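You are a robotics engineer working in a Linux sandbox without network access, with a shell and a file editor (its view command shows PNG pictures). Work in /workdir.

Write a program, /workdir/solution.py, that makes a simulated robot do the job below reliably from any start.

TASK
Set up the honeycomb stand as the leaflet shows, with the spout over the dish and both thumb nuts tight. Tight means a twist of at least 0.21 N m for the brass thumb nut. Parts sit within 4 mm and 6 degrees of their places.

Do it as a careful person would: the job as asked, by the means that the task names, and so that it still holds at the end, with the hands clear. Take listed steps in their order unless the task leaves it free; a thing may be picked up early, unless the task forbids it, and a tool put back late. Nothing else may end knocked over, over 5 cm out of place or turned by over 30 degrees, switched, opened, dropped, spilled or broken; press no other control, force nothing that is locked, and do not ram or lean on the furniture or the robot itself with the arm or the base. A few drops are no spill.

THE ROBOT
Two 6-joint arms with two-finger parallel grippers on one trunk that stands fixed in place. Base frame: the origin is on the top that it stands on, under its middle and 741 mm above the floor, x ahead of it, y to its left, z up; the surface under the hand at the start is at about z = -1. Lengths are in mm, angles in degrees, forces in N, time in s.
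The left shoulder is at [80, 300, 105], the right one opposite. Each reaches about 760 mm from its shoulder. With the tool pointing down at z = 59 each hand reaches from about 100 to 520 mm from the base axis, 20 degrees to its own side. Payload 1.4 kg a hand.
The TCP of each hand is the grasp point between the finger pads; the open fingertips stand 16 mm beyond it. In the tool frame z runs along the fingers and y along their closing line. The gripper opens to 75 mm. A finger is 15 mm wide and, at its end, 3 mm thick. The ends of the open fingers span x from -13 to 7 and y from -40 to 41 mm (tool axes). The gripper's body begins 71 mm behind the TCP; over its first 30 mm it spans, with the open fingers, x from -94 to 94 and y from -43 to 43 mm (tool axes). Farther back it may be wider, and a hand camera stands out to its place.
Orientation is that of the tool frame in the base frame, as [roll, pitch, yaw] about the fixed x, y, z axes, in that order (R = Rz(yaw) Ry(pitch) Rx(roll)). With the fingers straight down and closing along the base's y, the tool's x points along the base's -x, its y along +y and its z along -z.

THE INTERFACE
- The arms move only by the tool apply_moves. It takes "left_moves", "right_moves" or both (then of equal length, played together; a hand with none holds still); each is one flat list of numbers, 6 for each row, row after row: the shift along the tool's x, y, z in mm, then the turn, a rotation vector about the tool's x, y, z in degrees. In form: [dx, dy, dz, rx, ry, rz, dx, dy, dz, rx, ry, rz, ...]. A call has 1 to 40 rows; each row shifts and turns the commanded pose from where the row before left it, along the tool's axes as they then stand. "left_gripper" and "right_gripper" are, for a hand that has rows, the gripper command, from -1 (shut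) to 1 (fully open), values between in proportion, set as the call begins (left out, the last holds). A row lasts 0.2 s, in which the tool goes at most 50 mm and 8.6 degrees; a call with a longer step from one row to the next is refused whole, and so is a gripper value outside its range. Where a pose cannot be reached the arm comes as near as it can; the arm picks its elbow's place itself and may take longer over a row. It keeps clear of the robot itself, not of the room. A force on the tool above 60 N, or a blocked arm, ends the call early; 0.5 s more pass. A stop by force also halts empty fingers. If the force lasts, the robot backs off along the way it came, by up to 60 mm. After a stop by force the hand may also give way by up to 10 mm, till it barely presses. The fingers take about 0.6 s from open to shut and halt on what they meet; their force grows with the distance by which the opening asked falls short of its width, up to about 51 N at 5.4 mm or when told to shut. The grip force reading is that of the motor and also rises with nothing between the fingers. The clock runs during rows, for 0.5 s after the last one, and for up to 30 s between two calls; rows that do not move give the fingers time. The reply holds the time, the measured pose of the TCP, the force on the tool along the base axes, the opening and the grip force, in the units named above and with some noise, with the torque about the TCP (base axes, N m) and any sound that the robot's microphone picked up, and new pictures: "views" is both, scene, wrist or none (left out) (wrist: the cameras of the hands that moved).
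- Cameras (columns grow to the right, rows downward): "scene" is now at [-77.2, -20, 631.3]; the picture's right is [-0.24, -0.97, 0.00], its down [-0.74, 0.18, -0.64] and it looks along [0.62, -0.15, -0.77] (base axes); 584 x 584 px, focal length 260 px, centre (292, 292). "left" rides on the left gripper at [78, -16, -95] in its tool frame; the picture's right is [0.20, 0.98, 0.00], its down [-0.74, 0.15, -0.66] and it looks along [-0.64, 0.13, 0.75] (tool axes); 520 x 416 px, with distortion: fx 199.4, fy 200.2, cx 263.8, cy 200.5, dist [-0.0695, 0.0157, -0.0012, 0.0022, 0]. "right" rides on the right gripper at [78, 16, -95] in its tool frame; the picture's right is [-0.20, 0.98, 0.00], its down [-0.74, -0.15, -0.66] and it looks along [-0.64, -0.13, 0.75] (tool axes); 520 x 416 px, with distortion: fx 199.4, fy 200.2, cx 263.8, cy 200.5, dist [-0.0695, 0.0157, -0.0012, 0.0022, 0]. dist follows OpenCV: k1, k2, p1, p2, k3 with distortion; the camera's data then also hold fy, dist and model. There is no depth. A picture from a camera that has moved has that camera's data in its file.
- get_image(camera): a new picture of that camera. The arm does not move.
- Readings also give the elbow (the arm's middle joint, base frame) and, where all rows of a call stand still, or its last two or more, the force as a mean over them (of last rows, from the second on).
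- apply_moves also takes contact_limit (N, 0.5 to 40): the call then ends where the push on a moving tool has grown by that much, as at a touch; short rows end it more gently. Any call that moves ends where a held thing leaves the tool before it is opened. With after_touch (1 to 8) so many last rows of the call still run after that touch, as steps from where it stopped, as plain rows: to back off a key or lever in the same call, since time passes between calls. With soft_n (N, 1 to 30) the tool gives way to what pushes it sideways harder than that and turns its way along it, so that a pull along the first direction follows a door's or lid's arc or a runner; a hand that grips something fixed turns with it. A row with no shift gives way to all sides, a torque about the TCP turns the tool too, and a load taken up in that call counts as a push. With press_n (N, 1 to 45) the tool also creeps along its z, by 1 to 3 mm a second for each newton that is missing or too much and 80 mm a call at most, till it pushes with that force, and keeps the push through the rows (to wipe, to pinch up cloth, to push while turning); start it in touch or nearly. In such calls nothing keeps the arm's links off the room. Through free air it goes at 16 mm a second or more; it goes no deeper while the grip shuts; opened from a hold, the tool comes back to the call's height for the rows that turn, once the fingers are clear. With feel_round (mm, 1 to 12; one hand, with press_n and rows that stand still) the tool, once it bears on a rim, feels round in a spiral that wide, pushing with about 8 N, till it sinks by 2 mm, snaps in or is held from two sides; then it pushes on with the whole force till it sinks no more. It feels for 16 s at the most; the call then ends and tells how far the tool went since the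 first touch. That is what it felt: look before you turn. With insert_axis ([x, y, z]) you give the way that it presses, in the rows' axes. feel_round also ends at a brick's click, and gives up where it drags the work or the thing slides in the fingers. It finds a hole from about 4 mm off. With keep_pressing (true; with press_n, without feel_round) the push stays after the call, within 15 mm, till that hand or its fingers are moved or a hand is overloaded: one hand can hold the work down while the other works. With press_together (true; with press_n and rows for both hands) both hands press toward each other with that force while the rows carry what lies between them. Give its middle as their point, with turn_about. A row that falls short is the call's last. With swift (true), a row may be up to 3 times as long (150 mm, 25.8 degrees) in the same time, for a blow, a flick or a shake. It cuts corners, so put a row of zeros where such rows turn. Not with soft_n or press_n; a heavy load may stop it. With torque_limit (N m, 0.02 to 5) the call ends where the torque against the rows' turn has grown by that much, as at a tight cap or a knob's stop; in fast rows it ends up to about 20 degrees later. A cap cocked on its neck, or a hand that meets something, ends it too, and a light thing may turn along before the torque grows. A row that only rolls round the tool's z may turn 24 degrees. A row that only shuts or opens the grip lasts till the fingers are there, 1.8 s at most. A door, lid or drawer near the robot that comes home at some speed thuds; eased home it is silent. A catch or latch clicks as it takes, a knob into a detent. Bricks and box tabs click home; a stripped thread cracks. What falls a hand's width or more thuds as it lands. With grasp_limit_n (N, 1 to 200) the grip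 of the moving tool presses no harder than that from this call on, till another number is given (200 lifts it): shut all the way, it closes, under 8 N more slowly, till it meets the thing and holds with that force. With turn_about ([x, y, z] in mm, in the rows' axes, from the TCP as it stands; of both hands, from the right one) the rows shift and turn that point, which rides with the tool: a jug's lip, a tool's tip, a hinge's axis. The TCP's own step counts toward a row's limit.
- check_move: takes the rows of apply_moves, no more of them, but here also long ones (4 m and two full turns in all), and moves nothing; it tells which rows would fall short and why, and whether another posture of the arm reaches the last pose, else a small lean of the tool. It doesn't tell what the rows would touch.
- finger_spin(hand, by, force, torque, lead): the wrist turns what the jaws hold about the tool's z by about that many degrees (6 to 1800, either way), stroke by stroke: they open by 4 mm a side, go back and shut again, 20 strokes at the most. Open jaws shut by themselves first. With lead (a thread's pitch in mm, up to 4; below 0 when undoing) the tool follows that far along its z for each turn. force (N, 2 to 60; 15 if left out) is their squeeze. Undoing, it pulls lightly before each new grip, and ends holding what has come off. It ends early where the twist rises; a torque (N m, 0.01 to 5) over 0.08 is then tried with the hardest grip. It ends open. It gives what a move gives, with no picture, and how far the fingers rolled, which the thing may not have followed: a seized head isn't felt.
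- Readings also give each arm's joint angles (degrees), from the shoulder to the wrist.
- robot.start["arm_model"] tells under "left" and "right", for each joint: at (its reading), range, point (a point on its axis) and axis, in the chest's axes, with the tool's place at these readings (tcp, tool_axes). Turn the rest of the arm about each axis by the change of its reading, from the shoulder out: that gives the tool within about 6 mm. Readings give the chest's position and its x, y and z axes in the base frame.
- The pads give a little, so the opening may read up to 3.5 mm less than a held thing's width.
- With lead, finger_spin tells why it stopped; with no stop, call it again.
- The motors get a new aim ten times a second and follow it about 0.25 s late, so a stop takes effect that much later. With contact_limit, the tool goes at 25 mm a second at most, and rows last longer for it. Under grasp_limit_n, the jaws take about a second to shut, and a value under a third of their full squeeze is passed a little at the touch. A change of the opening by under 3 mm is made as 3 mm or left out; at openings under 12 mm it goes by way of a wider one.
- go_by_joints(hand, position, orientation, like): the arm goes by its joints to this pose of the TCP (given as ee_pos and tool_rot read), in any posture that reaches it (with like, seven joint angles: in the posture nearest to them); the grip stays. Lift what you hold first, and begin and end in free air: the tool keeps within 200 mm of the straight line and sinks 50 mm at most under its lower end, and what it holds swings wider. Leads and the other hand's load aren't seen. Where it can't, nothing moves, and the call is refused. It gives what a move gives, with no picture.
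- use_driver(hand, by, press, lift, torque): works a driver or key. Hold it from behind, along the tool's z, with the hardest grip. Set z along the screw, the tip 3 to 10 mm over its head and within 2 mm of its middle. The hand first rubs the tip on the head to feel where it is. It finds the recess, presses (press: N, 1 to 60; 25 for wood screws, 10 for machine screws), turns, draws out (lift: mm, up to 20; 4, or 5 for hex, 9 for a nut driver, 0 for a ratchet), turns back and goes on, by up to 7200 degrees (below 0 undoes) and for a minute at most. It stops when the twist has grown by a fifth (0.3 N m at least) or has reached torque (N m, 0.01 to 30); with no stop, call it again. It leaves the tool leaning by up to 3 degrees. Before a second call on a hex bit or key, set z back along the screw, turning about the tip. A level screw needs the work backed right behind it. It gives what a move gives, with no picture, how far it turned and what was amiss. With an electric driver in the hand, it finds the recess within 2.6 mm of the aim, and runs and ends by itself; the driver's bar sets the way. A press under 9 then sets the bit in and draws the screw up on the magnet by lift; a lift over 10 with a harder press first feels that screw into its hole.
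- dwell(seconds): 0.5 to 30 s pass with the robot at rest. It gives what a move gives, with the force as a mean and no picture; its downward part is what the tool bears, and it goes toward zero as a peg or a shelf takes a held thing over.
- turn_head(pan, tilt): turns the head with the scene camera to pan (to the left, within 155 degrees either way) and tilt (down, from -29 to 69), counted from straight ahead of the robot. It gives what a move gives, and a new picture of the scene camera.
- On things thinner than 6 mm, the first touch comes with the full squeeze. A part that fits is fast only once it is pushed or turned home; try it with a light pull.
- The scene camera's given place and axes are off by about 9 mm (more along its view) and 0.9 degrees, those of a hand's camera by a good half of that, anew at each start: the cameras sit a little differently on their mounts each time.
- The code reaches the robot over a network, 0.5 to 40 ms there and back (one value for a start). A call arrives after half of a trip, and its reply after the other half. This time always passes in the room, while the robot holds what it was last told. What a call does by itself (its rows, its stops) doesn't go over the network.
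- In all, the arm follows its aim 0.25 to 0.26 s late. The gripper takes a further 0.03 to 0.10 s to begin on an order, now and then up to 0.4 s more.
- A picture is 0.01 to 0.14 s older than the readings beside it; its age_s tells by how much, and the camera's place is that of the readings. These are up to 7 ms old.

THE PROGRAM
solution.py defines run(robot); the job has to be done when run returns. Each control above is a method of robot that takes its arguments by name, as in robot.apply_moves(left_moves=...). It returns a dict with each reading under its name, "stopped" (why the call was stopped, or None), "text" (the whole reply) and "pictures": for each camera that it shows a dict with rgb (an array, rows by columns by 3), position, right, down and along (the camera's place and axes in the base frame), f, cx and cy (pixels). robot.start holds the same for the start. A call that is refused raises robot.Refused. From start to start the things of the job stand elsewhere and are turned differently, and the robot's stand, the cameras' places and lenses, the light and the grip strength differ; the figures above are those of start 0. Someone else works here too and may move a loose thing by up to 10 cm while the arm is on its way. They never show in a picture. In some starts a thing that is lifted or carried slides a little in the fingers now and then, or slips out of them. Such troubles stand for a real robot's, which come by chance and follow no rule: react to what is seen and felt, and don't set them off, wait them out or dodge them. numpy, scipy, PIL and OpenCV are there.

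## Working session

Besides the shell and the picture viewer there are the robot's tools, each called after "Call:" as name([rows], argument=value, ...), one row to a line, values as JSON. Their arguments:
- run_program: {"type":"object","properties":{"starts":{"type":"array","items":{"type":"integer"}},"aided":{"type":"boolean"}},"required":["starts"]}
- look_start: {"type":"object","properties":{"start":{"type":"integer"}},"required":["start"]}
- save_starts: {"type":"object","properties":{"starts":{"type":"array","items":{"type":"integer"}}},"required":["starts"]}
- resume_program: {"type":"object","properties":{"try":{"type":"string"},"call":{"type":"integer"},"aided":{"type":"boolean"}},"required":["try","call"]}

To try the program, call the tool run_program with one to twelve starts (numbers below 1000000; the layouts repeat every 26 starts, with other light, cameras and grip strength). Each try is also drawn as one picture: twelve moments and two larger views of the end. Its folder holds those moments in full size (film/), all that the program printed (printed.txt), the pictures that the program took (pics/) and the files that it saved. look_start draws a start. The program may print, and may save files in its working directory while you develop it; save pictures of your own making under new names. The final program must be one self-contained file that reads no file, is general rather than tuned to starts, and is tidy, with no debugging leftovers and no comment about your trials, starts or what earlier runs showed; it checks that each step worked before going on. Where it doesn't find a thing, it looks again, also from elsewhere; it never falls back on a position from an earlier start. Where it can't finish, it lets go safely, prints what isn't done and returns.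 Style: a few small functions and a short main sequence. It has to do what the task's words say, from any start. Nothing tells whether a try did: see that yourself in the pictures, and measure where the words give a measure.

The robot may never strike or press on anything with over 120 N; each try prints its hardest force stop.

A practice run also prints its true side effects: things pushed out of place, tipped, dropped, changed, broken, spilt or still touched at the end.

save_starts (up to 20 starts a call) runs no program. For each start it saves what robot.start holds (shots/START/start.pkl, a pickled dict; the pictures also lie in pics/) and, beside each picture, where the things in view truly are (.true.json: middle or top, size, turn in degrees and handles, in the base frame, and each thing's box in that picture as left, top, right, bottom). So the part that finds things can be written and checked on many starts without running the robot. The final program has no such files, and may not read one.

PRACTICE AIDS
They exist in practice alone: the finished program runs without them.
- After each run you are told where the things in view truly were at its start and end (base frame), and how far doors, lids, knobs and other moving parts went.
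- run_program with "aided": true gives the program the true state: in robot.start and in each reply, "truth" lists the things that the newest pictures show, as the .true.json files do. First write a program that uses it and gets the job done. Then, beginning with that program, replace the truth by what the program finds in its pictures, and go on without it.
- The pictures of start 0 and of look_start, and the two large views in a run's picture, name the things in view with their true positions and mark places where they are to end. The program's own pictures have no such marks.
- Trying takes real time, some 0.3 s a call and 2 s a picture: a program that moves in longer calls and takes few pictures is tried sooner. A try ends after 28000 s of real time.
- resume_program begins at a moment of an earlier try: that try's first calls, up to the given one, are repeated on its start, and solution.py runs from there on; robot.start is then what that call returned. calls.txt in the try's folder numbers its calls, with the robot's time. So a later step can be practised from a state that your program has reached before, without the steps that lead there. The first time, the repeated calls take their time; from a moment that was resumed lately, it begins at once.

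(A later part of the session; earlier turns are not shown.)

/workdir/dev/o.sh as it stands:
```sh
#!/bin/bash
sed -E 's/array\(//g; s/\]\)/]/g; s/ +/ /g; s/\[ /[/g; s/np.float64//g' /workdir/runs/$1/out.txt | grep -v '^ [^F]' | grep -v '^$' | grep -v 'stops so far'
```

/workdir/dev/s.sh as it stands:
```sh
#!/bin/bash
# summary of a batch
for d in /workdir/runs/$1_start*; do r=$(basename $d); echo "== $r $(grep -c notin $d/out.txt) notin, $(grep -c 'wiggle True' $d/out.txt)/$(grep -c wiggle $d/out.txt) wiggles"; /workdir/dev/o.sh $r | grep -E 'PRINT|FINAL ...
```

Call:
run_program(starts=[128,139,143,151,132,127,123,124,126,136,131,146], aided=true)

```text
start 128: the program ran to its end; ended at 1688 s after 702 calls; force stops 0; side effects: none; picture: runs/030_start128/film.png
truly, at the start (base frame, mm): honeycomb stand base middle [473.0, 82.0, 11.0], turned -145.0 degrees; grooved post middle [449.0, 426.0, 99.0], turned -174.0 degrees; grooved post middle [650.0, 73.0, 99.0], turned 122.0 degrees; honey dish middle [90.0, -54.0, 11.0], turned -161.0 degrees; honey gutter middle [268.0, -212.0, 5.0], turned 61.0 degrees; honeycomb frame middle [741.0, 260.0, 50.0], turned -144.0 degrees; top bar middle [200.0, -92.0, 0.0], turned -146.0 degrees; brass thumb nut middle [326.0, 213.0, 2.0], turned -41.0 degrees; brass thumb nut middle [150.0, 206.0, 2.0], turned 94.0 degrees; post holder middle [629.0, 344.0, 8.0], turned 40.0 degrees; honeycomb stand leaflet middle [664.0, -84.0, 127.0], turned -139.0 degrees; egg pan leaflet middle [735.0, -304.0, 127.0], turned 40.0 degrees; comb holder middle [741.0, 260.0, 5.0], turned -144.0 degrees; slotted bridge middle [666.0, -578.0, -1.0], turned 40.0 degrees
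truly, at the end (base frame, mm): honeycomb stand base middle [473.0, 82.0, 11.0], turned -145.0 degrees; grooved post middle [580.0, 122.0, 108.0], turned -145.0 degrees; grooved post middle [400.0, -5.0, 108.0], turned 34.0 degrees; honey dish middle [450.0, 115.0, 38.0], turned 77.0 degrees; honey gutter middle [478.0, 75.0, 80.0], turned -145.0 degrees; honeycomb frame middle [490.0, 59.0, 141.0], turned 36.0 degrees; top bar middle [491.0, 58.0, 199.0], turned -144.0 degrees; brass thumb nut middle [583.0, 125.0, 213.0], turned -109.0 degrees; brass thumb nut middle [397.0, -8.0, 213.0], turned -8.0 degrees

start 139: the program ran to its end; ended at 2051 s after 828 calls; force stops 0; side effects: none; picture: runs/030_start139/film.png
truly, at the start (base frame, mm): honeycomb stand base middle [368.0, 36.0, 17.0], turned -97.0 degrees; grooved post middle [182.0, 78.0, 104.0], turned 56.0 degrees; grooved post middle [408.0, 451.0, 104.0], turned -83.0 degrees; honey dish middle [142.0, -21.0, 17.0], turned 176.0 degrees; honey gutter middle [462.0, -250.0, 11.0], turned 86.0 degrees; honeycomb frame middle [513.0, 302.0, 56.0], turned -96.0 degrees; top bar middle [185.0, -251.0, 6.0], turned 98.0 degrees; brass thumb nut middle [377.0, -198.0, 8.0], turned 130.0 degrees; brass thumb nut middle [232.0, 134.0, 8.0], turned -122.0 degrees; post holder middle [353.0, 330.0, 14.0], turned 83.0 degrees; comb holder middle [513.0, 302.0, 11.0], turned -96.0 degrees; honeycomb stand leaflet middle [659.0, 1.0, 132.0], turned -97.0 degrees
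truly, at the end (base frame, mm): honeycomb stand base middle [369.0, 36.0, 17.0], turned -97.0 degrees; grooved post middle [385.0, -76.0, 113.0], turned 82.0 degrees; grooved post middle [410.0, 141.0, 113.0], turned -97.0 degrees; honey dish middle [329.0, 41.0, 44.0], turned -155.0 degrees; honey gutter middle [377.0, 35.0, 85.0], turned -97.0 degrees; honeycomb frame middle [398.0, 33.0, 146.0], turned 83.0 degrees; top bar middle [396.0, 32.0, 205.0], turned -97.0 degrees; brass thumb nut middle [384.0, -80.0, 219.0], turned 104.0 degrees; brass thumb nut middle [411.0, 145.0, 219.0], turned 170.0 degrees

start 143: the program ran to its end; ended at 1542 s after 630 calls; force stops 0; side effects: none; picture: runs/030_start143/film.png
truly, at the start (base frame, mm): honeycomb stand base middle [270.0, 117.0, 15.0], turned 92.0 degrees; grooved post middle [182.0, 337.0, 103.0], turned -15.0 degrees; grooved post middle [364.0, 342.0, 103.0], turned -149.0 degrees; honey dish middle [299.0, -268.0, 15.0], turned 28.0 degrees; honey gutter middle [526.0, -202.0, 9.0], turned -168.0 degrees; honeycomb frame middle [448.0, 435.0, 54.0], turned -79.0 degrees; top bar middle [374.0, -215.0, 4.0], turned -88.0 degrees; brass thumb nut middle [421.0, -391.0, 6.0], turned -4.0 degrees; brass thumb nut middle [226.0, -83.0, 6.0], turned 175.0 degrees; post holder middle [278.0, 384.0, 12.0], turned -86.0 degrees; comb holder middle [448.0, 435.0, 9.0], turned -79.0 degrees
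truly, at the end (base frame, mm): honeycomb stand base middle [270.0, 117.0, 15.0], turned 92.0 degrees; grooved post middle [237.0, 226.0, 112.0], turned -89.0 degrees; grooved post middle [244.0, 6.0, 112.0], turned 91.0 degrees; honey gutter middle [261.0, 116.0, 84.0], turned 92.0 degrees; honeycomb frame middle [240.0, 117.0, 145.0], turned -88.0 degrees; top bar middle [242.0, 117.0, 203.0], turned -88.0 degrees; brass thumb nut middle [244.0, 2.0, 217.0], turned -52.0 degrees; brass thumb nut middle [237.0, 230.0, 217.0], turned 147.0 degrees; post holder middle [278.0, 384.0, 12.0], turned -86.0 degrees; comb holder middle [448.0, 435.0, 9.0], turned -79.0 degrees

start 151: the program ran to its end; ended at 1250 s after 428 calls; force stops 0; side effects: none; picture: runs/030_start151/film.png
truly, at the start (base frame, mm): honeycomb stand base middle [291.0, -58.0, 12.0], turned 9.0 degrees; grooved post middle [182.0, 121.0, 100.0], turned 19.0 degrees; grooved post middle [222.0, 358.0, 100.0], turned -51.0 degrees; honey dish middle [285.0, -362.0, 12.0], turned 21.0 degrees; honey gutter middle [509.0, -430.0, 6.0], turned -79.0 degrees; honeycomb frame middle [505.0, 201.0, 51.0], turned -101.0 degrees; top bar middle [390.0, -370.0, 1.0], turned -85.0 degrees; brass thumb nut middle [144.0, -283.0, 3.0], turned -162.0 degrees; brass thumb nut middle [134.0, -202.0, 3.0], turned 34.0 degrees; post holder middle [353.0, 258.0, 9.0], turned -94.0 degrees; comb holder middle [505.0, 201.0, 6.0], turned -101.0 degrees; honeycomb stand leaflet middle [665.0, -44.0, 128.0], turned -96.0 degrees
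truly, at the end (base frame, mm): honeycomb stand base middle [291.0, -58.0, 12.0], turned 9.0 degrees; grooved post middle [395.0, -12.0, 109.0], turned -171.0 degrees; grooved post middle [177.0, -45.0, 109.0], turned 9.0 degrees; honey dish middle [296.0, -97.0, 39.0], turned 83.0 degrees; honey gutter middle [290.0, -49.0, 81.0], turned 9.0 degrees; honeycomb frame middle [285.0, -28.0, 142.0], turned -171.0 degrees; top bar middle [285.0, -28.0, 200.0], turned 9.0 degrees; brass thumb nut middle [144.0, -283.0, 3.0], turned -162.0 degrees; brass thumb nut middle [352.0, 144.0, 3.0], turned -146.0 degrees

start 132: the program ran to its end; ended at 1719 s after 640 calls; force stops 0; side effects: none; picture: runs/030_start132/film.png
truly, at the start (base frame, mm): honeycomb stand base middle [263.0, 57.0, 9.0], turned -91.0 degrees; grooved post middle [132.0, 361.0, 96.0], turned 80.0 degrees; grooved post middle [81.0, 124.0, 96.0], turned 64.0 degrees; honey dish middle [31.0, -125.0, 9.0], turned -134.0 degrees; honey gutter middle [492.0, -333.0, 3.0], turned 51.0 degrees; honeycomb frame middle [403.0, 386.0, 48.0], turned -94.0 degrees; top bar middle [224.0, -261.0, -2.0], turned -103.0 degrees; brass thumb nut middle [434.0, 72.0, 0.0], turned 28.0 degrees; brass thumb nut middle [438.0, -35.0, 0.0], turned -175.0 degrees; comb holder middle [403.0, 386.0, 3.0], turned -94.0 degrees; post holder middle [235.0, 352.0, 6.0], turned -89.0 degrees; honeycomb stand leaflet middle [579.0, 70.0, 124.0], turned -86.0 degrees
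truly, at the end (base frame, mm): honeycomb stand base middle [263.0, 57.0, 9.0], turned -91.0 degrees; grooved post middle [294.0, 166.0, 105.0], turned -92.0 degrees; grooved post middle [290.0, -53.0, 105.0], turned 88.0 degrees; honey dish middle [222.0, 60.0, 36.0], turned 179.0 degrees; honey gutter middle [271.0, 57.0, 78.0], turned -91.0 degrees; honeycomb frame middle [293.0, 56.0, 139.0], turned 89.0 degrees; top bar middle [291.0, 57.0, 197.0], turned -91.0 degrees; brass thumb nut middle [295.0, 169.0, 211.0], turned 74.0 degrees; brass thumb nut middle [289.0, -57.0, 211.0], turned 118.0 degrees; post holder middle [235.0, 352.0, 6.0], turned -89.0 degrees

start 127: the program ran to its end; ended at 1850 s after 738 calls; force stops 0; side effects: none; picture: runs/030_start127/film.png
truly, at the start (base frame, mm): honeycomb stand base middle [309.0, 10.0, 13.0], turned 25.0 degrees; grooved post middle [172.0, 198.0, 100.0], turned -141.0 degrees; grooved post middle [368.0, 389.0, 100.0], turned 31.0 degrees; honey dish middle [143.0, -432.0, 13.0], turned -131.0 degrees; honey gutter middle [483.0, -338.0, 7.0], turned -174.0 degrees; honeycomb frame middle [474.0, 306.0, 52.0], turned -88.0 degrees; top bar middle [315.0, -339.0, 2.0], turned -85.0 degrees; brass thumb nut middle [275.0, -173.0, 4.0], turned -25.0 degrees; brass thumb nut middle [185.0, -243.0, 4.0], turned 50.0 degrees; comb holder middle [474.0, 306.0, 7.0], turned -88.0 degrees; post holder middle [313.0, 272.0, 10.0], turned -92.0 degrees; honeycomb stand leaflet middle [638.0, 22.0, 128.0], turned -91.0 degrees
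truly, at the end (base frame, mm): honeycomb stand base middle [309.0, 10.0, 13.0], turned 25.0 degrees; grooved post middle [396.0, 83.0, 109.0], turned -155.0 degrees; grooved post middle [197.0, -10.0, 109.0], turned 24.0 degrees; honey dish middle [327.0, -26.0, 40.0], turned 153.0 degrees; honey gutter middle [306.0, 18.0, 82.0], turned 25.0 degrees; honeycomb frame middle [296.0, 37.0, 143.0], turned -155.0 degrees; top bar middle [298.0, 37.0, 201.0], turned 25.0 degrees; brass thumb nut middle [400.0, 85.0, 215.0], turned -14.0 degrees; brass thumb nut middle [193.0, -12.0, 215.0], turned 23.0 degrees

start 123: the program ran to its end; ended at 1932 s after 737 calls; force stops 0; side effects: none; picture: runs/030_start123/film.png
truly, at the start (base frame, mm): honeycomb stand base middle [302.0, 86.0, 11.0], turned 90.0 degrees; grooved post middle [177.0, 482.0, 99.0], turned 66.0 degrees; grooved post middle [357.0, 556.0, 99.0], turned -110.0 degrees; honey dish middle [87.0, -121.0, 12.0], turned 172.0 degrees; honey gutter middle [569.0, -234.0, 5.0], turned -12.0 degrees; honeycomb frame middle [476.0, 414.0, 50.0], turned -87.0 degrees; top bar middle [279.0, -215.0, 0.0], turned 100.0 degrees; brass thumb nut middle [170.0, 76.0, 2.0], turned 24.0 degrees; brass thumb nut middle [437.0, 201.0, 2.0], turned 19.0 degrees; comb holder middle [476.0, 414.0, 5.0], turned -87.0 degrees; post holder middle [294.0, 417.0, 8.0], turned -91.0 degrees; honeycomb stand leaflet middle [638.0, 123.0, 127.0], turned -91.0 degrees
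truly, at the end (base frame, mm): honeycomb stand base middle [302.0, 86.0, 11.0], turned 90.0 degrees; grooved post middle [274.0, 196.0, 108.0], turned -91.0 degrees; grooved post middle [272.0, -24.0, 108.0], turned 89.0 degrees; honey gutter middle [294.0, 86.0, 80.0], turned 90.0 degrees; honeycomb frame middle [273.0, 87.0, 141.0], turned 89.0 degrees; top bar middle [273.0, 87.0, 199.0], turned 90.0 degrees; brass thumb nut middle [274.0, 200.0, 213.0], turned 12.0 degrees; brass thumb nut middle [272.0, -28.0, 213.0], turned 38.0 degrees; post holder middle [294.0, 417.0, 8.0], turned -91.0 degrees

start 124: the program ran to its end; ended at 1900 s after 737 calls; force stops 0; side effects: none; picture: runs/030_start124/film.png
truly, at the start (base frame, mm): honeycomb stand base middle [401.0, 99.0, 15.0], turned -92.0 degrees; grooved post middle [152.0, 125.0, 103.0], turned -9.0 degrees; grooved post middle [171.0, -34.0, 103.0], turned 48.0 degrees; honey dish middle [258.0, -177.0, 15.0], turned 172.0 degrees; honey gutter middle [508.0, -251.0, 9.0], turned 167.0 degrees; honeycomb frame middle [438.0, 439.0, 54.0], turned -93.0 degrees; top bar middle [356.0, -203.0, 4.0], turned -90.0 degrees; brass thumb nut middle [370.0, -408.0, 6.0], turned -148.0 degrees; brass thumb nut middle [168.0, 38.0, 6.0], turned -94.0 degrees; post holder middle [295.0, 390.0, 12.0], turned 91.0 degrees; comb holder middle [438.0, 439.0, 9.0], turned -93.0 degrees; honeycomb stand leaflet middle [644.0, 106.0, 131.0], turned -89.0 degrees
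truly, at the end (base frame, mm): honeycomb stand base middle [401.0, 99.0, 15.0], turned -92.0 degrees; grooved post middle [434.0, 207.0, 112.0], turned -93.0 degrees; grooved post middle [426.0, -11.0, 112.0], turned 88.0 degrees; honey dish middle [361.0, 101.0, 42.0], turned 109.0 degrees; honey gutter middle [409.0, 98.0, 84.0], turned -92.0 degrees; honeycomb frame middle [431.0, 98.0, 145.0], turned 88.0 degrees; top bar middle [429.0, 98.0, 203.0], turned -92.0 degrees; brass thumb nut middle [434.0, 211.0, 217.0], turned 89.0 degrees; brass thumb nut middle [426.0, -15.0, 217.0], turned 144.0 degrees; post holder middle [295.0, 390.0, 12.0], turned 91.0 degrees; comb holder middle [438.0, 439.0, 9.0], turned -93.0 degrees

start 126: the program ran to its end; ended at 1599 s after 641 calls; force stops 0; side effects: none; picture: runs/030_start126/film.png
truly, at the start (base frame, mm): honeycomb stand base middle [388.0, 107.0, 11.0], turned -102.0 degrees; grooved post middle [425.0, 591.0, 99.0], turned 129.0 degrees; grooved post middle [536.0, 212.0, 99.0], turned 63.0 degrees; honey dish middle [258.0, -275.0, 11.0], turned -114.0 degrees; honey gutter middle [458.0, -225.0, 5.0], turned -124.0 degrees; honeycomb frame middle [533.0, 428.0, 50.0], turned -96.0 degrees; top bar middle [152.0, 83.0, 0.0], turned -86.0 degrees; brass thumb nut middle [520.0, 22.0, 2.0], turned -169.0 degrees; brass thumb nut middle [223.0, -101.0, 2.0], turned 51.0 degrees; post holder middle [358.0, 442.0, 8.0], turned 85.0 degrees; comb holder middle [533.0, 428.0, 5.0], turned -96.0 degrees; honeycomb stand leaflet middle [675.0, 124.0, 127.0], turned -95.0 degrees
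truly, at the end (base frame, mm): honeycomb stand base middle [389.0, 107.0, 11.0], turned -102.0 degrees; grooved post middle [439.0, 209.0, 108.0], turned -102.0 degrees; grooved post middle [395.0, -6.0, 108.0], turned 77.0 degrees; honey dish middle [348.0, 116.0, 38.0], turned -40.0 degrees; honey gutter middle [397.0, 106.0, 80.0], turned -101.0 degrees; honeycomb frame middle [417.0, 102.0, 141.0], turned 79.0 degrees; top bar middle [417.0, 102.0, 199.0], turned -101.0 degrees; brass thumb nut middle [439.0, 213.0, 213.0], turned 72.0 degrees; brass thumb nut middle [394.0, -10.0, 213.0], turned -12.0 degrees; post holder middle [358.0, 442.0, 8.0], turned 85.0 degrees

start 136: the program ran to its end; ended at 3536 s after 1289 calls; force stops 0; side effects: none; picture: runs/030_start136/film.png
truly, at the start (base frame, mm): honeycomb stand base middle [367.0, 262.0, 8.0], turned -97.0 degrees; grooved post middle [369.0, 529.0, 95.0], turned 44.0 degrees; grooved post middle [281.0, 662.0, 95.0], turned -79.0 degrees; honey dish middle [207.0, -104.0, 8.0], turned -93.0 degrees; honey gutter middle [500.0, -158.0, 2.0], turned 103.0 degrees; honeycomb frame middle [498.0, 550.0, 47.0], turned -91.0 degrees; top bar middle [199.0, 47.0, -3.0], turned -180.0 degrees; brass thumb nut middle [233.0, 239.0, -1.0], turned -115.0 degrees; brass thumb nut middle [360.0, -231.0, -1.0], turned 132.0 degrees; honeycomb stand leaflet middle [642.0, 196.0, 123.0], turned -91.0 degrees; comb holder middle [498.0, 550.0, 2.0], turned -91.0 degrees; post holder middle [254.0, 571.0, 5.0], turned -91.0 degrees
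truly, at the end (base frame, mm): honeycomb stand base middle [367.0, 262.0, 8.0], turned -97.0 degrees; grooved post middle [382.0, 149.0, 104.0], turned 82.0 degrees; grooved post middle [410.0, 367.0, 104.0], turned -98.0 degrees; honey dish middle [328.0, 267.0, 35.0], turned 114.0 degrees; honey gutter middle [375.0, 261.0, 77.0], turned -97.0 degrees; honeycomb frame middle [396.0, 257.0, 138.0], turned 83.0 degrees; top bar middle [395.0, 257.0, 196.0], turned 83.0 degrees; brass thumb nut middle [381.0, 145.0, 210.0], turned -75.0 degrees; brass thumb nut middle [410.0, 371.0, 210.0], turned -7.0 degrees; post holder middle [254.0, 571.0, 5.0], turned -91.0 degrees; comb holder middle [498.0, 550.0, 2.0], turned -91.0 degrees

start 131: the program ran to its end; ended at 1669 s after 653 calls; force stops 0; side effects: none; picture: runs/030_start131/film.png
truly, at the start (base frame, mm): honeycomb stand base middle [355.0, -239.0, 12.0], turned -85.0 degrees; grooved post middle [121.0, 6.0, 100.0], turned -154.0 degrees; grooved post middle [190.0, -175.0, 100.0], turned -99.0 degrees; honey dish middle [261.0, -511.0, 13.0], turned -178.0 degrees; honey gutter middle [506.0, -560.0, 6.0], turned -84.0 degrees; honeycomb frame middle [414.0, 82.0, 51.0], turned -74.0 degrees; top bar middle [387.0, -534.0, 1.0], turned -74.0 degrees; brass thumb nut middle [482.0, -178.0, 3.0], turned 24.0 degrees; brass thumb nut middle [189.0, -621.0, 3.0], turned 109.0 degrees; comb holder middle [414.0, 82.0, 6.0], turned -74.0 degrees; honeycomb stand leaflet middle [648.0, -292.0, 128.0], turned -83.0 degrees; post holder middle [282.0, 34.0, 9.0], turned -84.0 degrees
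truly, at the end (base frame, mm): honeycomb stand base middle [355.0, -239.0, 12.0], turned -85.0 degrees; grooved post middle [374.0, -127.0, 109.0], turned -86.0 degrees; grooved post middle [393.0, -345.0, 109.0], turned 95.0 degrees; honey dish middle [313.0, -242.0, 40.0], turned -124.0 degrees; honey gutter middle [363.0, -239.0, 81.0], turned -85.0 degrees; honeycomb frame middle [383.0, -237.0, 142.0], turned -85.0 degrees; top bar middle [382.0, -237.0, 200.0], turned -85.0 degrees; brass thumb nut middle [393.0, -349.0, 214.0], turned -95.0 degrees; brass thumb nut middle [374.0, -124.0, 214.0], turned 97.0 degrees

start 146: the program ran to its end; ended at 2349 s after 879 calls; force stops 0; side effects: none; picture: runs/030_start146/film.png
truly, at the start (base frame, mm): honeycomb stand base middle [395.0, 205.0, 17.0], turned -78.0 degrees; grooved post middle [558.0, 480.0, 104.0], turned -162.0 degrees; grooved post middle [234.0, 187.0, 104.0], turned 89.0 degrees; honey dish middle [273.0, -111.0, 17.0], turned 87.0 degrees; honey gutter middle [485.0, -233.0, 11.0], turned -112.0 degrees; honeycomb frame middle [459.0, 510.0, 56.0], turned -90.0 degrees; top bar middle [357.0, -119.0, 6.0], turned -96.0 degrees; brass thumb nut middle [131.0, 52.0, 8.0], turned -69.0 degrees; brass thumb nut middle [244.0, -11.0, 8.0], turned -55.0 degrees; post holder middle [307.0, 495.0, 14.0], turned -92.0 degrees; comb holder middle [459.0, 510.0, 11.0], turned -90.0 degrees; honeycomb stand leaflet middle [632.0, 189.0, 132.0], turned -93.0 degrees
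truly, at the end (base frame, mm): honeycomb stand base middle [395.0, 205.0, 17.0], turned -78.0 degrees; grooved post middle [401.0, 319.0, 113.0], turned -79.0 degrees; grooved post middle [446.0, 104.0, 113.0], turned 101.0 degrees; honey dish middle [356.0, 198.0, 45.0], turned 115.0 degrees; honey gutter middle [402.0, 206.0, 85.0], turned -78.0 degrees; honeycomb frame middle [424.0, 211.0, 146.0], turned 102.0 degrees; top bar middle [423.0, 211.0, 204.0], turned 102.0 degrees; brass thumb nut middle [400.0, 323.0, 218.0], turned 54.0 degrees; brass thumb nut middle [447.0, 100.0, 218.0], turned -146.0 degrees; post holder middle [307.0, 495.0, 14.0], turned -92.0 degrees; comb holder middle [459.0, 510.0, 11.0], turned -90.0 degrees
```

```bash
cd /workdir && ls && dev/s.sh 030 130 | grep -v FINAL | head -150
```

```text
__pycache__
bak
dev
pics
runs
shots
solution.py
src
start0
tmp
== 030_start123 0 notin, 0/0 wiggles
[162 485s] PRINT gutter: the gutter is not where it was
[214 633s] found gutter [566.6 -283.6 11] up1
[227 666s] PRINT gutter: stopped in row 13 (right hand): the held thing left the tool
[279 814s] found gutter [547 -138.9 11] up1
[292 846s] PRINT gutter: stopped in row 8 (right hand): the held thing left the tool
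[344 994s] found gutter [567.8 -120.5 11] up1
== 030_start124 0 notin, 4/4 wiggles
[285 730s] PRINT top bar: stopped in row 8 (left hand): the held thing left the tool
[338 882s] found top bar [402.1 -186.3 6] up1
[540 1380s] PRINT thumb nut: stopped in row 10 (right hand): the held thing left the tool
[592 1526s] found thumb nut [437.3 -159.6 8] up1
== 030_start126 1 notin, 2/3 wiggles
== 030_start127 0 notin, 1/1 wiggles
[248 645s] PRINT comb frame: stopped in row 5 (left hand): the held thing left the tool
[300 789s] found comb frame [476.1 309.2 55.9] up1
[408 1019s] PRINT thumb nut: stopped in row 6 (right hand): the held thing left the tool
[460 1167s] found thumb nut [284 -158.7 12.9] up0
== 030_start128 2 notin, 2/4 wiggles
[341 844s] TEXT right hand out of reach,  (row 3: the arm would meet the robot's body; short by 6 mm and 0 degrees)
[342 845s] PRINT top bar: out of reach
== 030_start131 2 notin, 3/5 wiggles
[167 509s] PRINT gutter: the gutter is not where it was
[219 652s] found gutter [494.2 -652.6 11] up1
== 030_start132 0 notin, 1/1 wiggles
== 030_start136 2 notin, 4/5 wiggles
[111 337s] PRINT post: stopped in row 6 (left hand): the held thing left the tool
[163 479s] found post [374.7 532.6 104.5] up1
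[464 1185s] PRINT thumb nut: the thumb nut is not where it was
[516 1333s] found thumb nut [243 315.3 8] up1
[666 1693s] PRINT thumb nut: stopped in row 7 (left hand): the held thing left the tool
[719 1844s] found thumb nut [354.4 -231.4 8] up1
[723 1871s] PRINT thumb nut: the thumb nut is not where it was
[776 2023s] found thumb nut [354.3 -231.3 8] up1
[780 2052s] PRINT thumb nut: the thumb nut is not where it was
[833 2204s] found thumb nut [354.4 -231.5 8] up1
[837 2231s] PRINT thumb nut: the thumb nut is not where it was
[890 2382s] found thumb nut [354.2 -231.1 8] up1
[894 2410s] PRINT thumb nut: the thumb nut is not where it was
[947 2561s] found thumb nut [355 -231.6 8.1] up1
[951 2592s] PRINT thumb nut: the thumb nut is not where it was
[1004 2743s] found thumb nut [354.5 -231.2 8.1] up1
[1008 2771s] PRINT thumb nut: the thumb nut is not where it was
[1061 2922s] found thumb nut [354.2 -231.2 8.1] up1
[1065 2951s] PRINT thumb nut: the thumb nut is not where it was
[1118 3102s] found thumb nut [354.4 -231.3 8.1] up1
[1140 3162s] TEXT right hand out of reach,  (row 2: the arm would meet the other arm; short by 6 mm and 0 degrees)
[1141 3163s] PRINT thumb nut: out of reach
== 030_start139 16 notin, 1/1 wiggles
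[198 500s] PRINT post: it does not go in
[281 674s] PRINT post: it slid in the fingers
== 030_start143 0 notin, 0/0 wiggles
== 030_start146 0 notin, 2/2 wiggles
[59 212s] PRINT dish: the dish is not where it was
[112 362s] found dish [316.2 -39.4 17.1] up1
[178 535s] PRINT post: no free path
[226 664s] PRINT post: no free path
[311 897s] PRINT gutter: stopped in row 5 (left hand): the held thing left the tool
[363 1046s] found gutter [171.5 145.5 11] up1
[368 1071s] TEXT left hand out of reach,  (row 3: the arm would meet the robot's body; short by 8 mm and 0 degrees)
[369 1072s] PRINT gutter: out of reach
[378 1098s] TEXT left hand out of reach,  (row 4: the arm would meet the robot's body; short by 7 mm and 0 degrees)
[379 1098s] PRINT gutter: out of reach
[396 1133s] PRINT gutter: stopped in row 8 (left hand): the held thing left the tool
[448 1282s] found gutter [162 99.8 10.9] up1
== 030_start151 1 notin, 2/2 wiggles
[312 831s] TEXT left hand out of reach,  (row 23: the arm would meet the robot's body; short by 4 mm and 1 degrees)
[313 832s] PRINT thumb nut: out of reach
[317 857s] TEXT right hand out of reach,  (row 21: the arm would meet the robot's body; short by 7 mm and 1 degrees)
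[318 858s] PRINT thumb nut: out of reach
[325 884s] TEXT right hand out of reach,  (row 22: the arm would meet the robot's body; short by 9 mm and 2 degrees)
[326 884s] PRINT thumb nut: out of reach
[337 918s] TEXT left hand out of reach,  (row 1: the arm would meet the robot's body; short by 5 mm and 0 degrees)
[338 919s] PRINT thumb nut: out of reach
[345 951s] TEXT left hand out of reach,  (row 25: the arm would meet the robot's body; short by 5 mm and 0 degrees)
[346 951s] PRINT thumb nut: out of reach
[350 978s] TEXT right hand out of reach,  (row 21: the arm would meet the robot's body; short by 4 mm and 1 degrees)
[351 978s] PRINT thumb nut: out of reach
[358 1004s] TEXT right hand out of reach,  (row 22: the arm would meet the robot's body; short by 5 mm and 1 degrees)
[359 1005s] PRINT thumb nut: out of reach
[366 1031s] TEXT right hand out of reach,  (row 21: the arm would meet the robot's body; short by 13 mm and 1 degrees)
[367 1032s] PRINT thumb nut: out of reach
[374 1059s] TEXT right hand out of reach,  (row 22: the arm would meet the robot's body; short by 7 mm and 1 degrees)
[375 1060s] PRINT thumb nut: out of reach
[382 1089s] TEXT left hand out of reach,  (row 28: the arm would meet the robot's body; short by 3 mm and 0 degrees)
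[383 1090s] PRINT thumb nut: out of reach
[387 1116s] TEXT right hand out of reach,  (row 23: the arm would meet the robot's body; short by 12 mm and 2 degrees)
[388 1117s] PRINT thumb nut: out of reach
[398 1152s] TEXT left hand out of reach,  (row 1: the arm would meet the robot's body; short by 5 mm and 0 degrees)
[399 1153s] PRINT thumb nut: out of reach
[406 1183s] TEXT right hand out of reach,  (row 22: the arm would meet the robot's body; short by 10 mm and 4 degrees)
[407 1184s] PRINT thumb nut: out of reach
[424 1235s] TEXT heard: thud
[425 1235s] PRINT thumb nut: stopped in row 34 (right hand): the held thing left the tool
[427 1249s] PRINT Not done (too many mishaps): thumb nut, thumb nut
```

```bash
cd /workdir && wc -l src/* && cat src/50_planning.py
```

```text
  186 src/10_geometry.py
  158 src/20_parts.py
  166 src/30_arms.py
  346 src/40_vision.py
  122 src/45_room.py
  232 src/50_planning.py
  180 src/60_handling.py
  270 src/70_assembly.py
 1660 total
# ---------------------------------------------------------------- planning

BACK, LIFT = 45, 35


def gaps(centres, radii, placed, spheres):
    """How far spheres are from the table, placed shapes and other spheres, up to 50."""
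    points, gap = centres.reshape(-1, 3), np.minimum(centres[..., 2], radii + 50).ravel()
    groups = np.array_split(spheres, len(spheres) // 16 + 1)
    middles = [apply(T, shape.centre) for T, shape in placed] + [group[:, :3].mean(0) for group in groups]
    apart = cdist(middles, points)
    for (T, shape), far in zip(placed, apart):
        near = np.flatnonzero(far - shape.radius < gap)
        if len(near):
            gap[near] = np.minimum(gap[near], box_gaps(points[near], T @ shape.solids, shape.halves))
    for group, middle, far in zip(groups, middles[len(placed):], apart[len(placed):]):
        near = np.flatnonzero(far - (norm(group[:, :3] - middle) + group[:, 3]).max() < gap)
        gap[near] = np.minimum(gap[near], (cdist(group[:, :3], points[near]) - group[:, 3:]).min(0))
    return gap.reshape(centres.shape[:-1]) - radii


def arm_gaps(centres, radii, placed, spheres):
    """Like gaps, for an arm's spheres. The hand also keeps off its own upper arm, though at need it may come close."""
    gap = gaps(centres, radii, placed, np.vstack([POLE + (0, 0, 0, 14), *spheres]))
    hand = slice(-sum(map(len, LIMBS.values())))
    for k in range(-len(LIMBS[1]) - 2, 0):
        apart = norm(centres[:, hand] - centres[:, k, None]) - radii[hand] - radii[k]
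        gap[:, hand] = np.minimum(gap[:, hand], np.maximum(apart - 8, 0.3 * apart + 5))
    return gap[:, :-1]


def route(arm, goal, opening):
    """Joint angles between which the arm can go straight to the goal, clear of everything."""
    placed, others, ends = arm.room.placed(), [arm.other.body(load=arm.other.load)], np.array([arm.goal, goal])

    def clearance(q):
        return arm_gaps(*arm.spheres(q, opening, arm.load), placed, others)

    def farthest(a, b):
        """How far the way from a to b is free. Near its two ends, the route may be as tight as they are."""
        steps = np.linspace(a, b, int(norm((b - a) * LEVERS) / 12) + 2)[1:]
        for q in np.array_split(steps, len(steps) // 12 + 1):
            needed = (tight + (margin / 80) ** 2 * np.maximum(cdist(q * LEVERS, ends * LEVERS) + 4 * margin - 120, 0)[..., None]).min(1)
            free = (clearance(q) > np.minimum(needed, margin)).all(1) & (arm.leeway(q) > min(1, *arm.leeway(ends)) - 0.1)
            if not free.all():
                return np.vstack([a, q])[free.argmin()]
            a = q[-1]
        return b

    def grow(tree, target):
        way = tree[norm(([way[-1] for way in tree] - target) * LEVERS).argmin()]
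        tree.append(way + [farthest(way[-1], target)])
        return tree[-1][-1]

    def shorten(way):
        nodes, short = [q for a, b in zip(way, way[1:]) for q in np.linspace(a, b, 4)[1:]], way[:1]
        while nodes:
            k = next((k for k in reversed(range(len(nodes))) if farthest(short[-1], nodes[k]) is nodes[k]), 0)
            nodes, short = nodes[k + 1:], short + [nodes[k]]
        return short

    tight, trees, margin = np.minimum(clearance(ends), 0.8 * clearance(ends)) - 1, ([[ends[0]]], [[goal]]), 30
    for attempt in range(1200):
        spread = RNG.uniform(5, 70) * RNG.normal((0, -0.4, -0.3, 0, 0, 0), 4 / LEVERS)
        target = ends[0] + np.clip(RNG.uniform(-0.4, 1.4), 0, 1) * (goal - ends[0]) + spread
        if attempt % 6 in (1, 2):
            target = arm.solve(shifted(Z, RNG.uniform(0, 10) ** 2) @ arm.frames(ends[attempt % 2])[6] @ shifted(Z, -RNG.uniform(0, 11) ** 2))
        node = grow(trees[attempt % 2], np.clip(target, *(RANGE.T + arm.offsets.value + [[2], [-2]])) if attempt else goal)
        if grow(trees[1 - attempt % 2], node) is node:
            return shorten(shorten(trees[1][-1] + trees[0][-1][-2::-1])[::-1])
        margin *= 0.9988
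    raise NoWay("no free path")


@functools.cache
def grasps(shape):
    """Tool poses in a part's frame that leave the hand clear of it, their widths, and what speaks against them."""
    found = []
    for (centre, across, width), flip, shallow in itertools.product(shape.pinches, BOTH, (0, 1)):
        turn = Rotation.align_vectors([flip * np.array(across)], [Y])[0].as_rotvec(degrees=True)
        G = pose(centre, turn) @ turned(Y, np.arange(0, 360, 5 if shape is NUT else 10)) @ shifted(Z, -10 * shallow)
        for hand in SIDE:
            centres, radii = hand_spheres(hand, width + 10)
            gap = box_gaps(apply(G, centres).reshape(-1, 3), shape.solids, shape.halves).reshape(len(G), len(radii)) - radii
            G = G[(gap > np.where(centres[:, 2] < -65, 8, 0)).all(1)]
        found += [(T, width, 0.6 * shallow) for T in G]
    return [np.array(column) for column in zip(*found)]


class Station:
    """A pose in which a part is taken or let go, the poses it is held in beside that, and the cost of using it."""

    def __init__(self, kind, T, lift, cost=0, swing=0):
        self.kind, self.T, self.cost = kind, T, cost
        self.grace = 1.5 if kind == "start" else 0.5  # what was planned for a later grip must still pass when it is due
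        self.held = shifted(Z, np.linspace(0, lift, int(lift / 30) + 1 + (lift > 0))) @ T
        if swing:
            self.held = np.vstack([T @ turned(Z, [swing, swing / 2]), self.held])


def headroom(room, thing):
    """How far a thing has to be lifted to come free."""
    heights = np.arange(LIFT, 170, 15)
    points = apply(shifted(Z, heights) @ thing.pose(), thing.shape.points)
    return heights[(gaps(points, np.zeros(points.shape[1]), room.placed(thing), POLE).min(1) > 12).argmax()]


def free_spots(room, thing):
    """Poses in which a thing can stand on the table, between the other things and clear of them."""
    shape, placed = thing.shape, room.placed(thing)
    spots = RNG.dirichlet(np.full(len(placed), 0.15), 1200) @ np.array([T[:3, 3] * (1, 1, 0) for T, _ in placed])
    poses = pose(spots, np.outer(RNG.uniform(0, 360, len(spots)), Z)) @ shape.rests[0]
    around = apply(poses, shape.points[::3]) * (1, 1, 0) + 60 * Z
    raised = [(shifted(Z, 54) @ T, other) for T, other in placed]
    return poses[gaps(around, np.zeros(around.shape[1]), raised, POLE).min(1) > 35][:150]


def waystations(room, thing):
    """Spots on the table for a new grip, and poses in the air for a hand-over. A nut is stood on its rim instead."""
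    shape, spots = thing.shape, free_spots(room, thing)
    stations = [Station("table", T, LIFT, 3 + shape.centre[2] / 12) for T in spots]
    if shape is NUT:
        return stations + [Station("table", shape.grounded(T @ turned(X, tip)), LIFT, 6 + abs(tip - 93) / 6)
                           for T in spots for tip in (80, 90, 105)]
    turns = np.vstack([Rotation.random(170, RNG).as_rotvec(degrees=True), np.outer(RNG.uniform(0, 360, 80), Z)])
    aloft = pose(RNG.uniform((220, -130, 150), (480, 130, 430), (250, 3)), turns) @ pose(-shape.centre)
    return stations + [Station("air", T, 0, 3 + 200 / shape.radius) for T in aloft]


class Plan:
    """Finds the cheapest chain of grasps that takes a part to one of its goals."""

    def __init__(self, room, thing, goals, between):
        self.room, self.thing, self.goals, self.between = room, thing, goals, between
        self.G, self.widths, self.flaws = grasps(thing.shape)
        if thing.on in room.arms:
            self.G = np.vstack([self.G, [inv(thing.local())]])
            self.widths, self.flaws = np.r_[self.widths, thing.on.opening], np.r_[self.flaws, 0]
        self.costs, self.checked = {}, set()
        self.hands = [hand_spheres(hand, np.minimum(self.widths + 24, 75)) for hand in SIDE]
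        marks = apply(self.G, [(0, 0, 0), (-40, 0, -60), (-44, 0, -130), (80, 0, -105)])
        sizes = (20, 58, 50, 40)
        self.clash = np.any([cdist(marks[:, i], marks[:, j]) < sizes[i] + sizes[j] for i in range(4) for j in range(4)], 0)

    def rough(self, station):
        """Cost of each arm and grasp at a station, judged by reach, height and balance alone."""
        if station not in self.costs:
            tools, shape = station.T @ self.G, self.thing.shape
            spare, worry = np.stack([(arm.leeway(q), arm.worry(q)) for arm in self.room.arms for q in [arm.solve(tools)]], 1)
            low = tools[:, 2, 3] + [((centres @ tools[:, 2, :3, None])[..., 0] - radii).min(1) for centres, radii in self.hands]
            torque = shape.weight * norm((tools[:, :3, 3] - apply(station.T, shape.centre))[:, :2])
            possible = (spare > 2 - station.grace) & (low > 0.5 - station.grace)
            self.costs[station] = np.where(possible, worry + (torque / 100) ** 2 + self.flaws, np.inf)
        return self.costs[station]

    def postures(self, station, a, g):
        """Joint angles and spheres of an arm while it uses grasps at a station."""
        arm, G = self.room.arms[a], self.G[g][:, None]
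        tools = np.concatenate([station.held @ G, station.T @ G @ shifted(Z, [-BACK / 3, -BACK * 2 / 3])], 1)
        opening = np.minimum(self.widths[g] + (12 if station.kind == "goal" else 24), 75)
        q = arm.solve(tools)
        centres, radii = arm.spheres(q.reshape(-1, 6), opening.repeat(q.shape[1]))
        return q, centres, radii, 1.5 + 0.07 * np.maximum(norm(centres - tools[..., :3, 3].reshape(-1, 1, 3)) - 20, 0)

    def check(self, station, a, g, partner=()):
        """Adds what the way in and out and the surroundings cost, and gives the sum of that."""
        g = [k for k in g if (station, a, k, *partner) not in self.checked]
        if not g:
            return 0
        self.checked.update((station, a, k, *partner) for k in g)
        q, centres, radii, wanted = self.postures(station, a, g)
        other = self.room.arms[1 - a]
        others = [other.body(other.berth, 75)]
        others += [other.body(other.solve(station.T @ self.G[h]), min(self.widths[h] + 24, 75)) for h in partner]
        gap = arm_gaps(centres, radii, self.room.placed(self.thing), others)
        clear = ((gap + station.grace) / wanted[:, :-1]).reshape(len(g), -1).min(1)
        spare = self.room.arms[a].leeway(q).min(1)
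        extra = np.where((spare > 0) & (clear > 0), 5 * np.exp(-np.abs(spare) / 2) + 8 * np.exp(-2.5 * np.abs(clear)), np.inf)
        self.costs[station][a, g] += extra
        return extra.sum()

    def exact(self, station):
        for a, costs in enumerate(self.rough(station)):
            self.check(station, a, np.flatnonzero(costs < np.inf))
        return self.costs[station]

    def extend(self, value, chains):
        """Allows one more change of grip. Gives, for each arm and grasp, the cost still to come and its chain."""
        better, longer = value.copy(), dict(chains)
        for station in self.between:
            costs = self.rough(station)
            onward = costs + value + station.cost
            for a in (0, 1):
                b = 1 - a if station.kind == "air" else onward.min(1).argmin()
                old, new = np.flatnonzero(costs[a] + onward[b].min() < better[a]), np.flatnonzero(onward[b] < np.inf)
                if len(old):
                    totals = np.where(self.clash[old][:, new] & (station.kind == "air"), np.inf, costs[a, old, None] + onward[b, new])
                    for g, total, h in zip(old, totals.min(1), new[totals.argmin(1)]):
                        if total < better[a, g]:
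                            better[a, g], longer[a, g] = total, [(station, b, h)] + chains[b, h]
        return better, longer

    def chain(self):
        """The stations in turn, each with the arm and the grasp that hold the part from there on."""
        thing, lift = self.thing, headroom(self.room, self.thing)
        starts = [Station("start", thing.pose() @ way, lift) for way in (NUT.ways if thing.shape is NUT else [np.eye(4)])]
        if thing.on in self.room.arms:
            firsts = np.full((1, 2, len(self.G)), np.inf)
            firsts[0, self.room.arms.index(thing.on), -1] = 0
        else:
            firsts = np.array([self.exact(start) for start in starts])
        first, last = firsts.min(0), np.array([self.exact(goal) + goal.cost for goal in self.goals])
        direct = {(a, g): [(self.goals[k], a, g)] for (a, g), k in np.ndenumerate(last.argmin(0))}
        best, total = None, np.inf
        for patience in np.linspace(1.5, 20, 200):
            value, chains = last.min(0), direct
            for changes in (1, 2, 3):
                if (first + value).min() > first.min() + last.min() + 4 * changes:
                    value, chains = self.extend(value, chains)
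            a, g = np.unravel_index((first + value).argmin(), value.shape)
            cost, chain = (first + value)[a, g], [(starts[firsts[:, a, g].argmin()], a, g)] + chains[a, g]
            if total <= cost + patience:
                break
            for (_, a, g), (station, b, h) in zip(chain, chain[1:-1]):
                cost += self.check(station, a, [g], (h,) * (station.kind == "air"))
                cost += self.check(station, b, [h], (g,) * (station.kind == "air"))
            if cost < total:
                best, total = chain, cost
        self.total = total
        if not best:
            raise NoWay("no way to grasp it and bring it there")
        return [(station, self.room.arms[a], self.G[g], self.widths[g]) for station, a, g in best]
```

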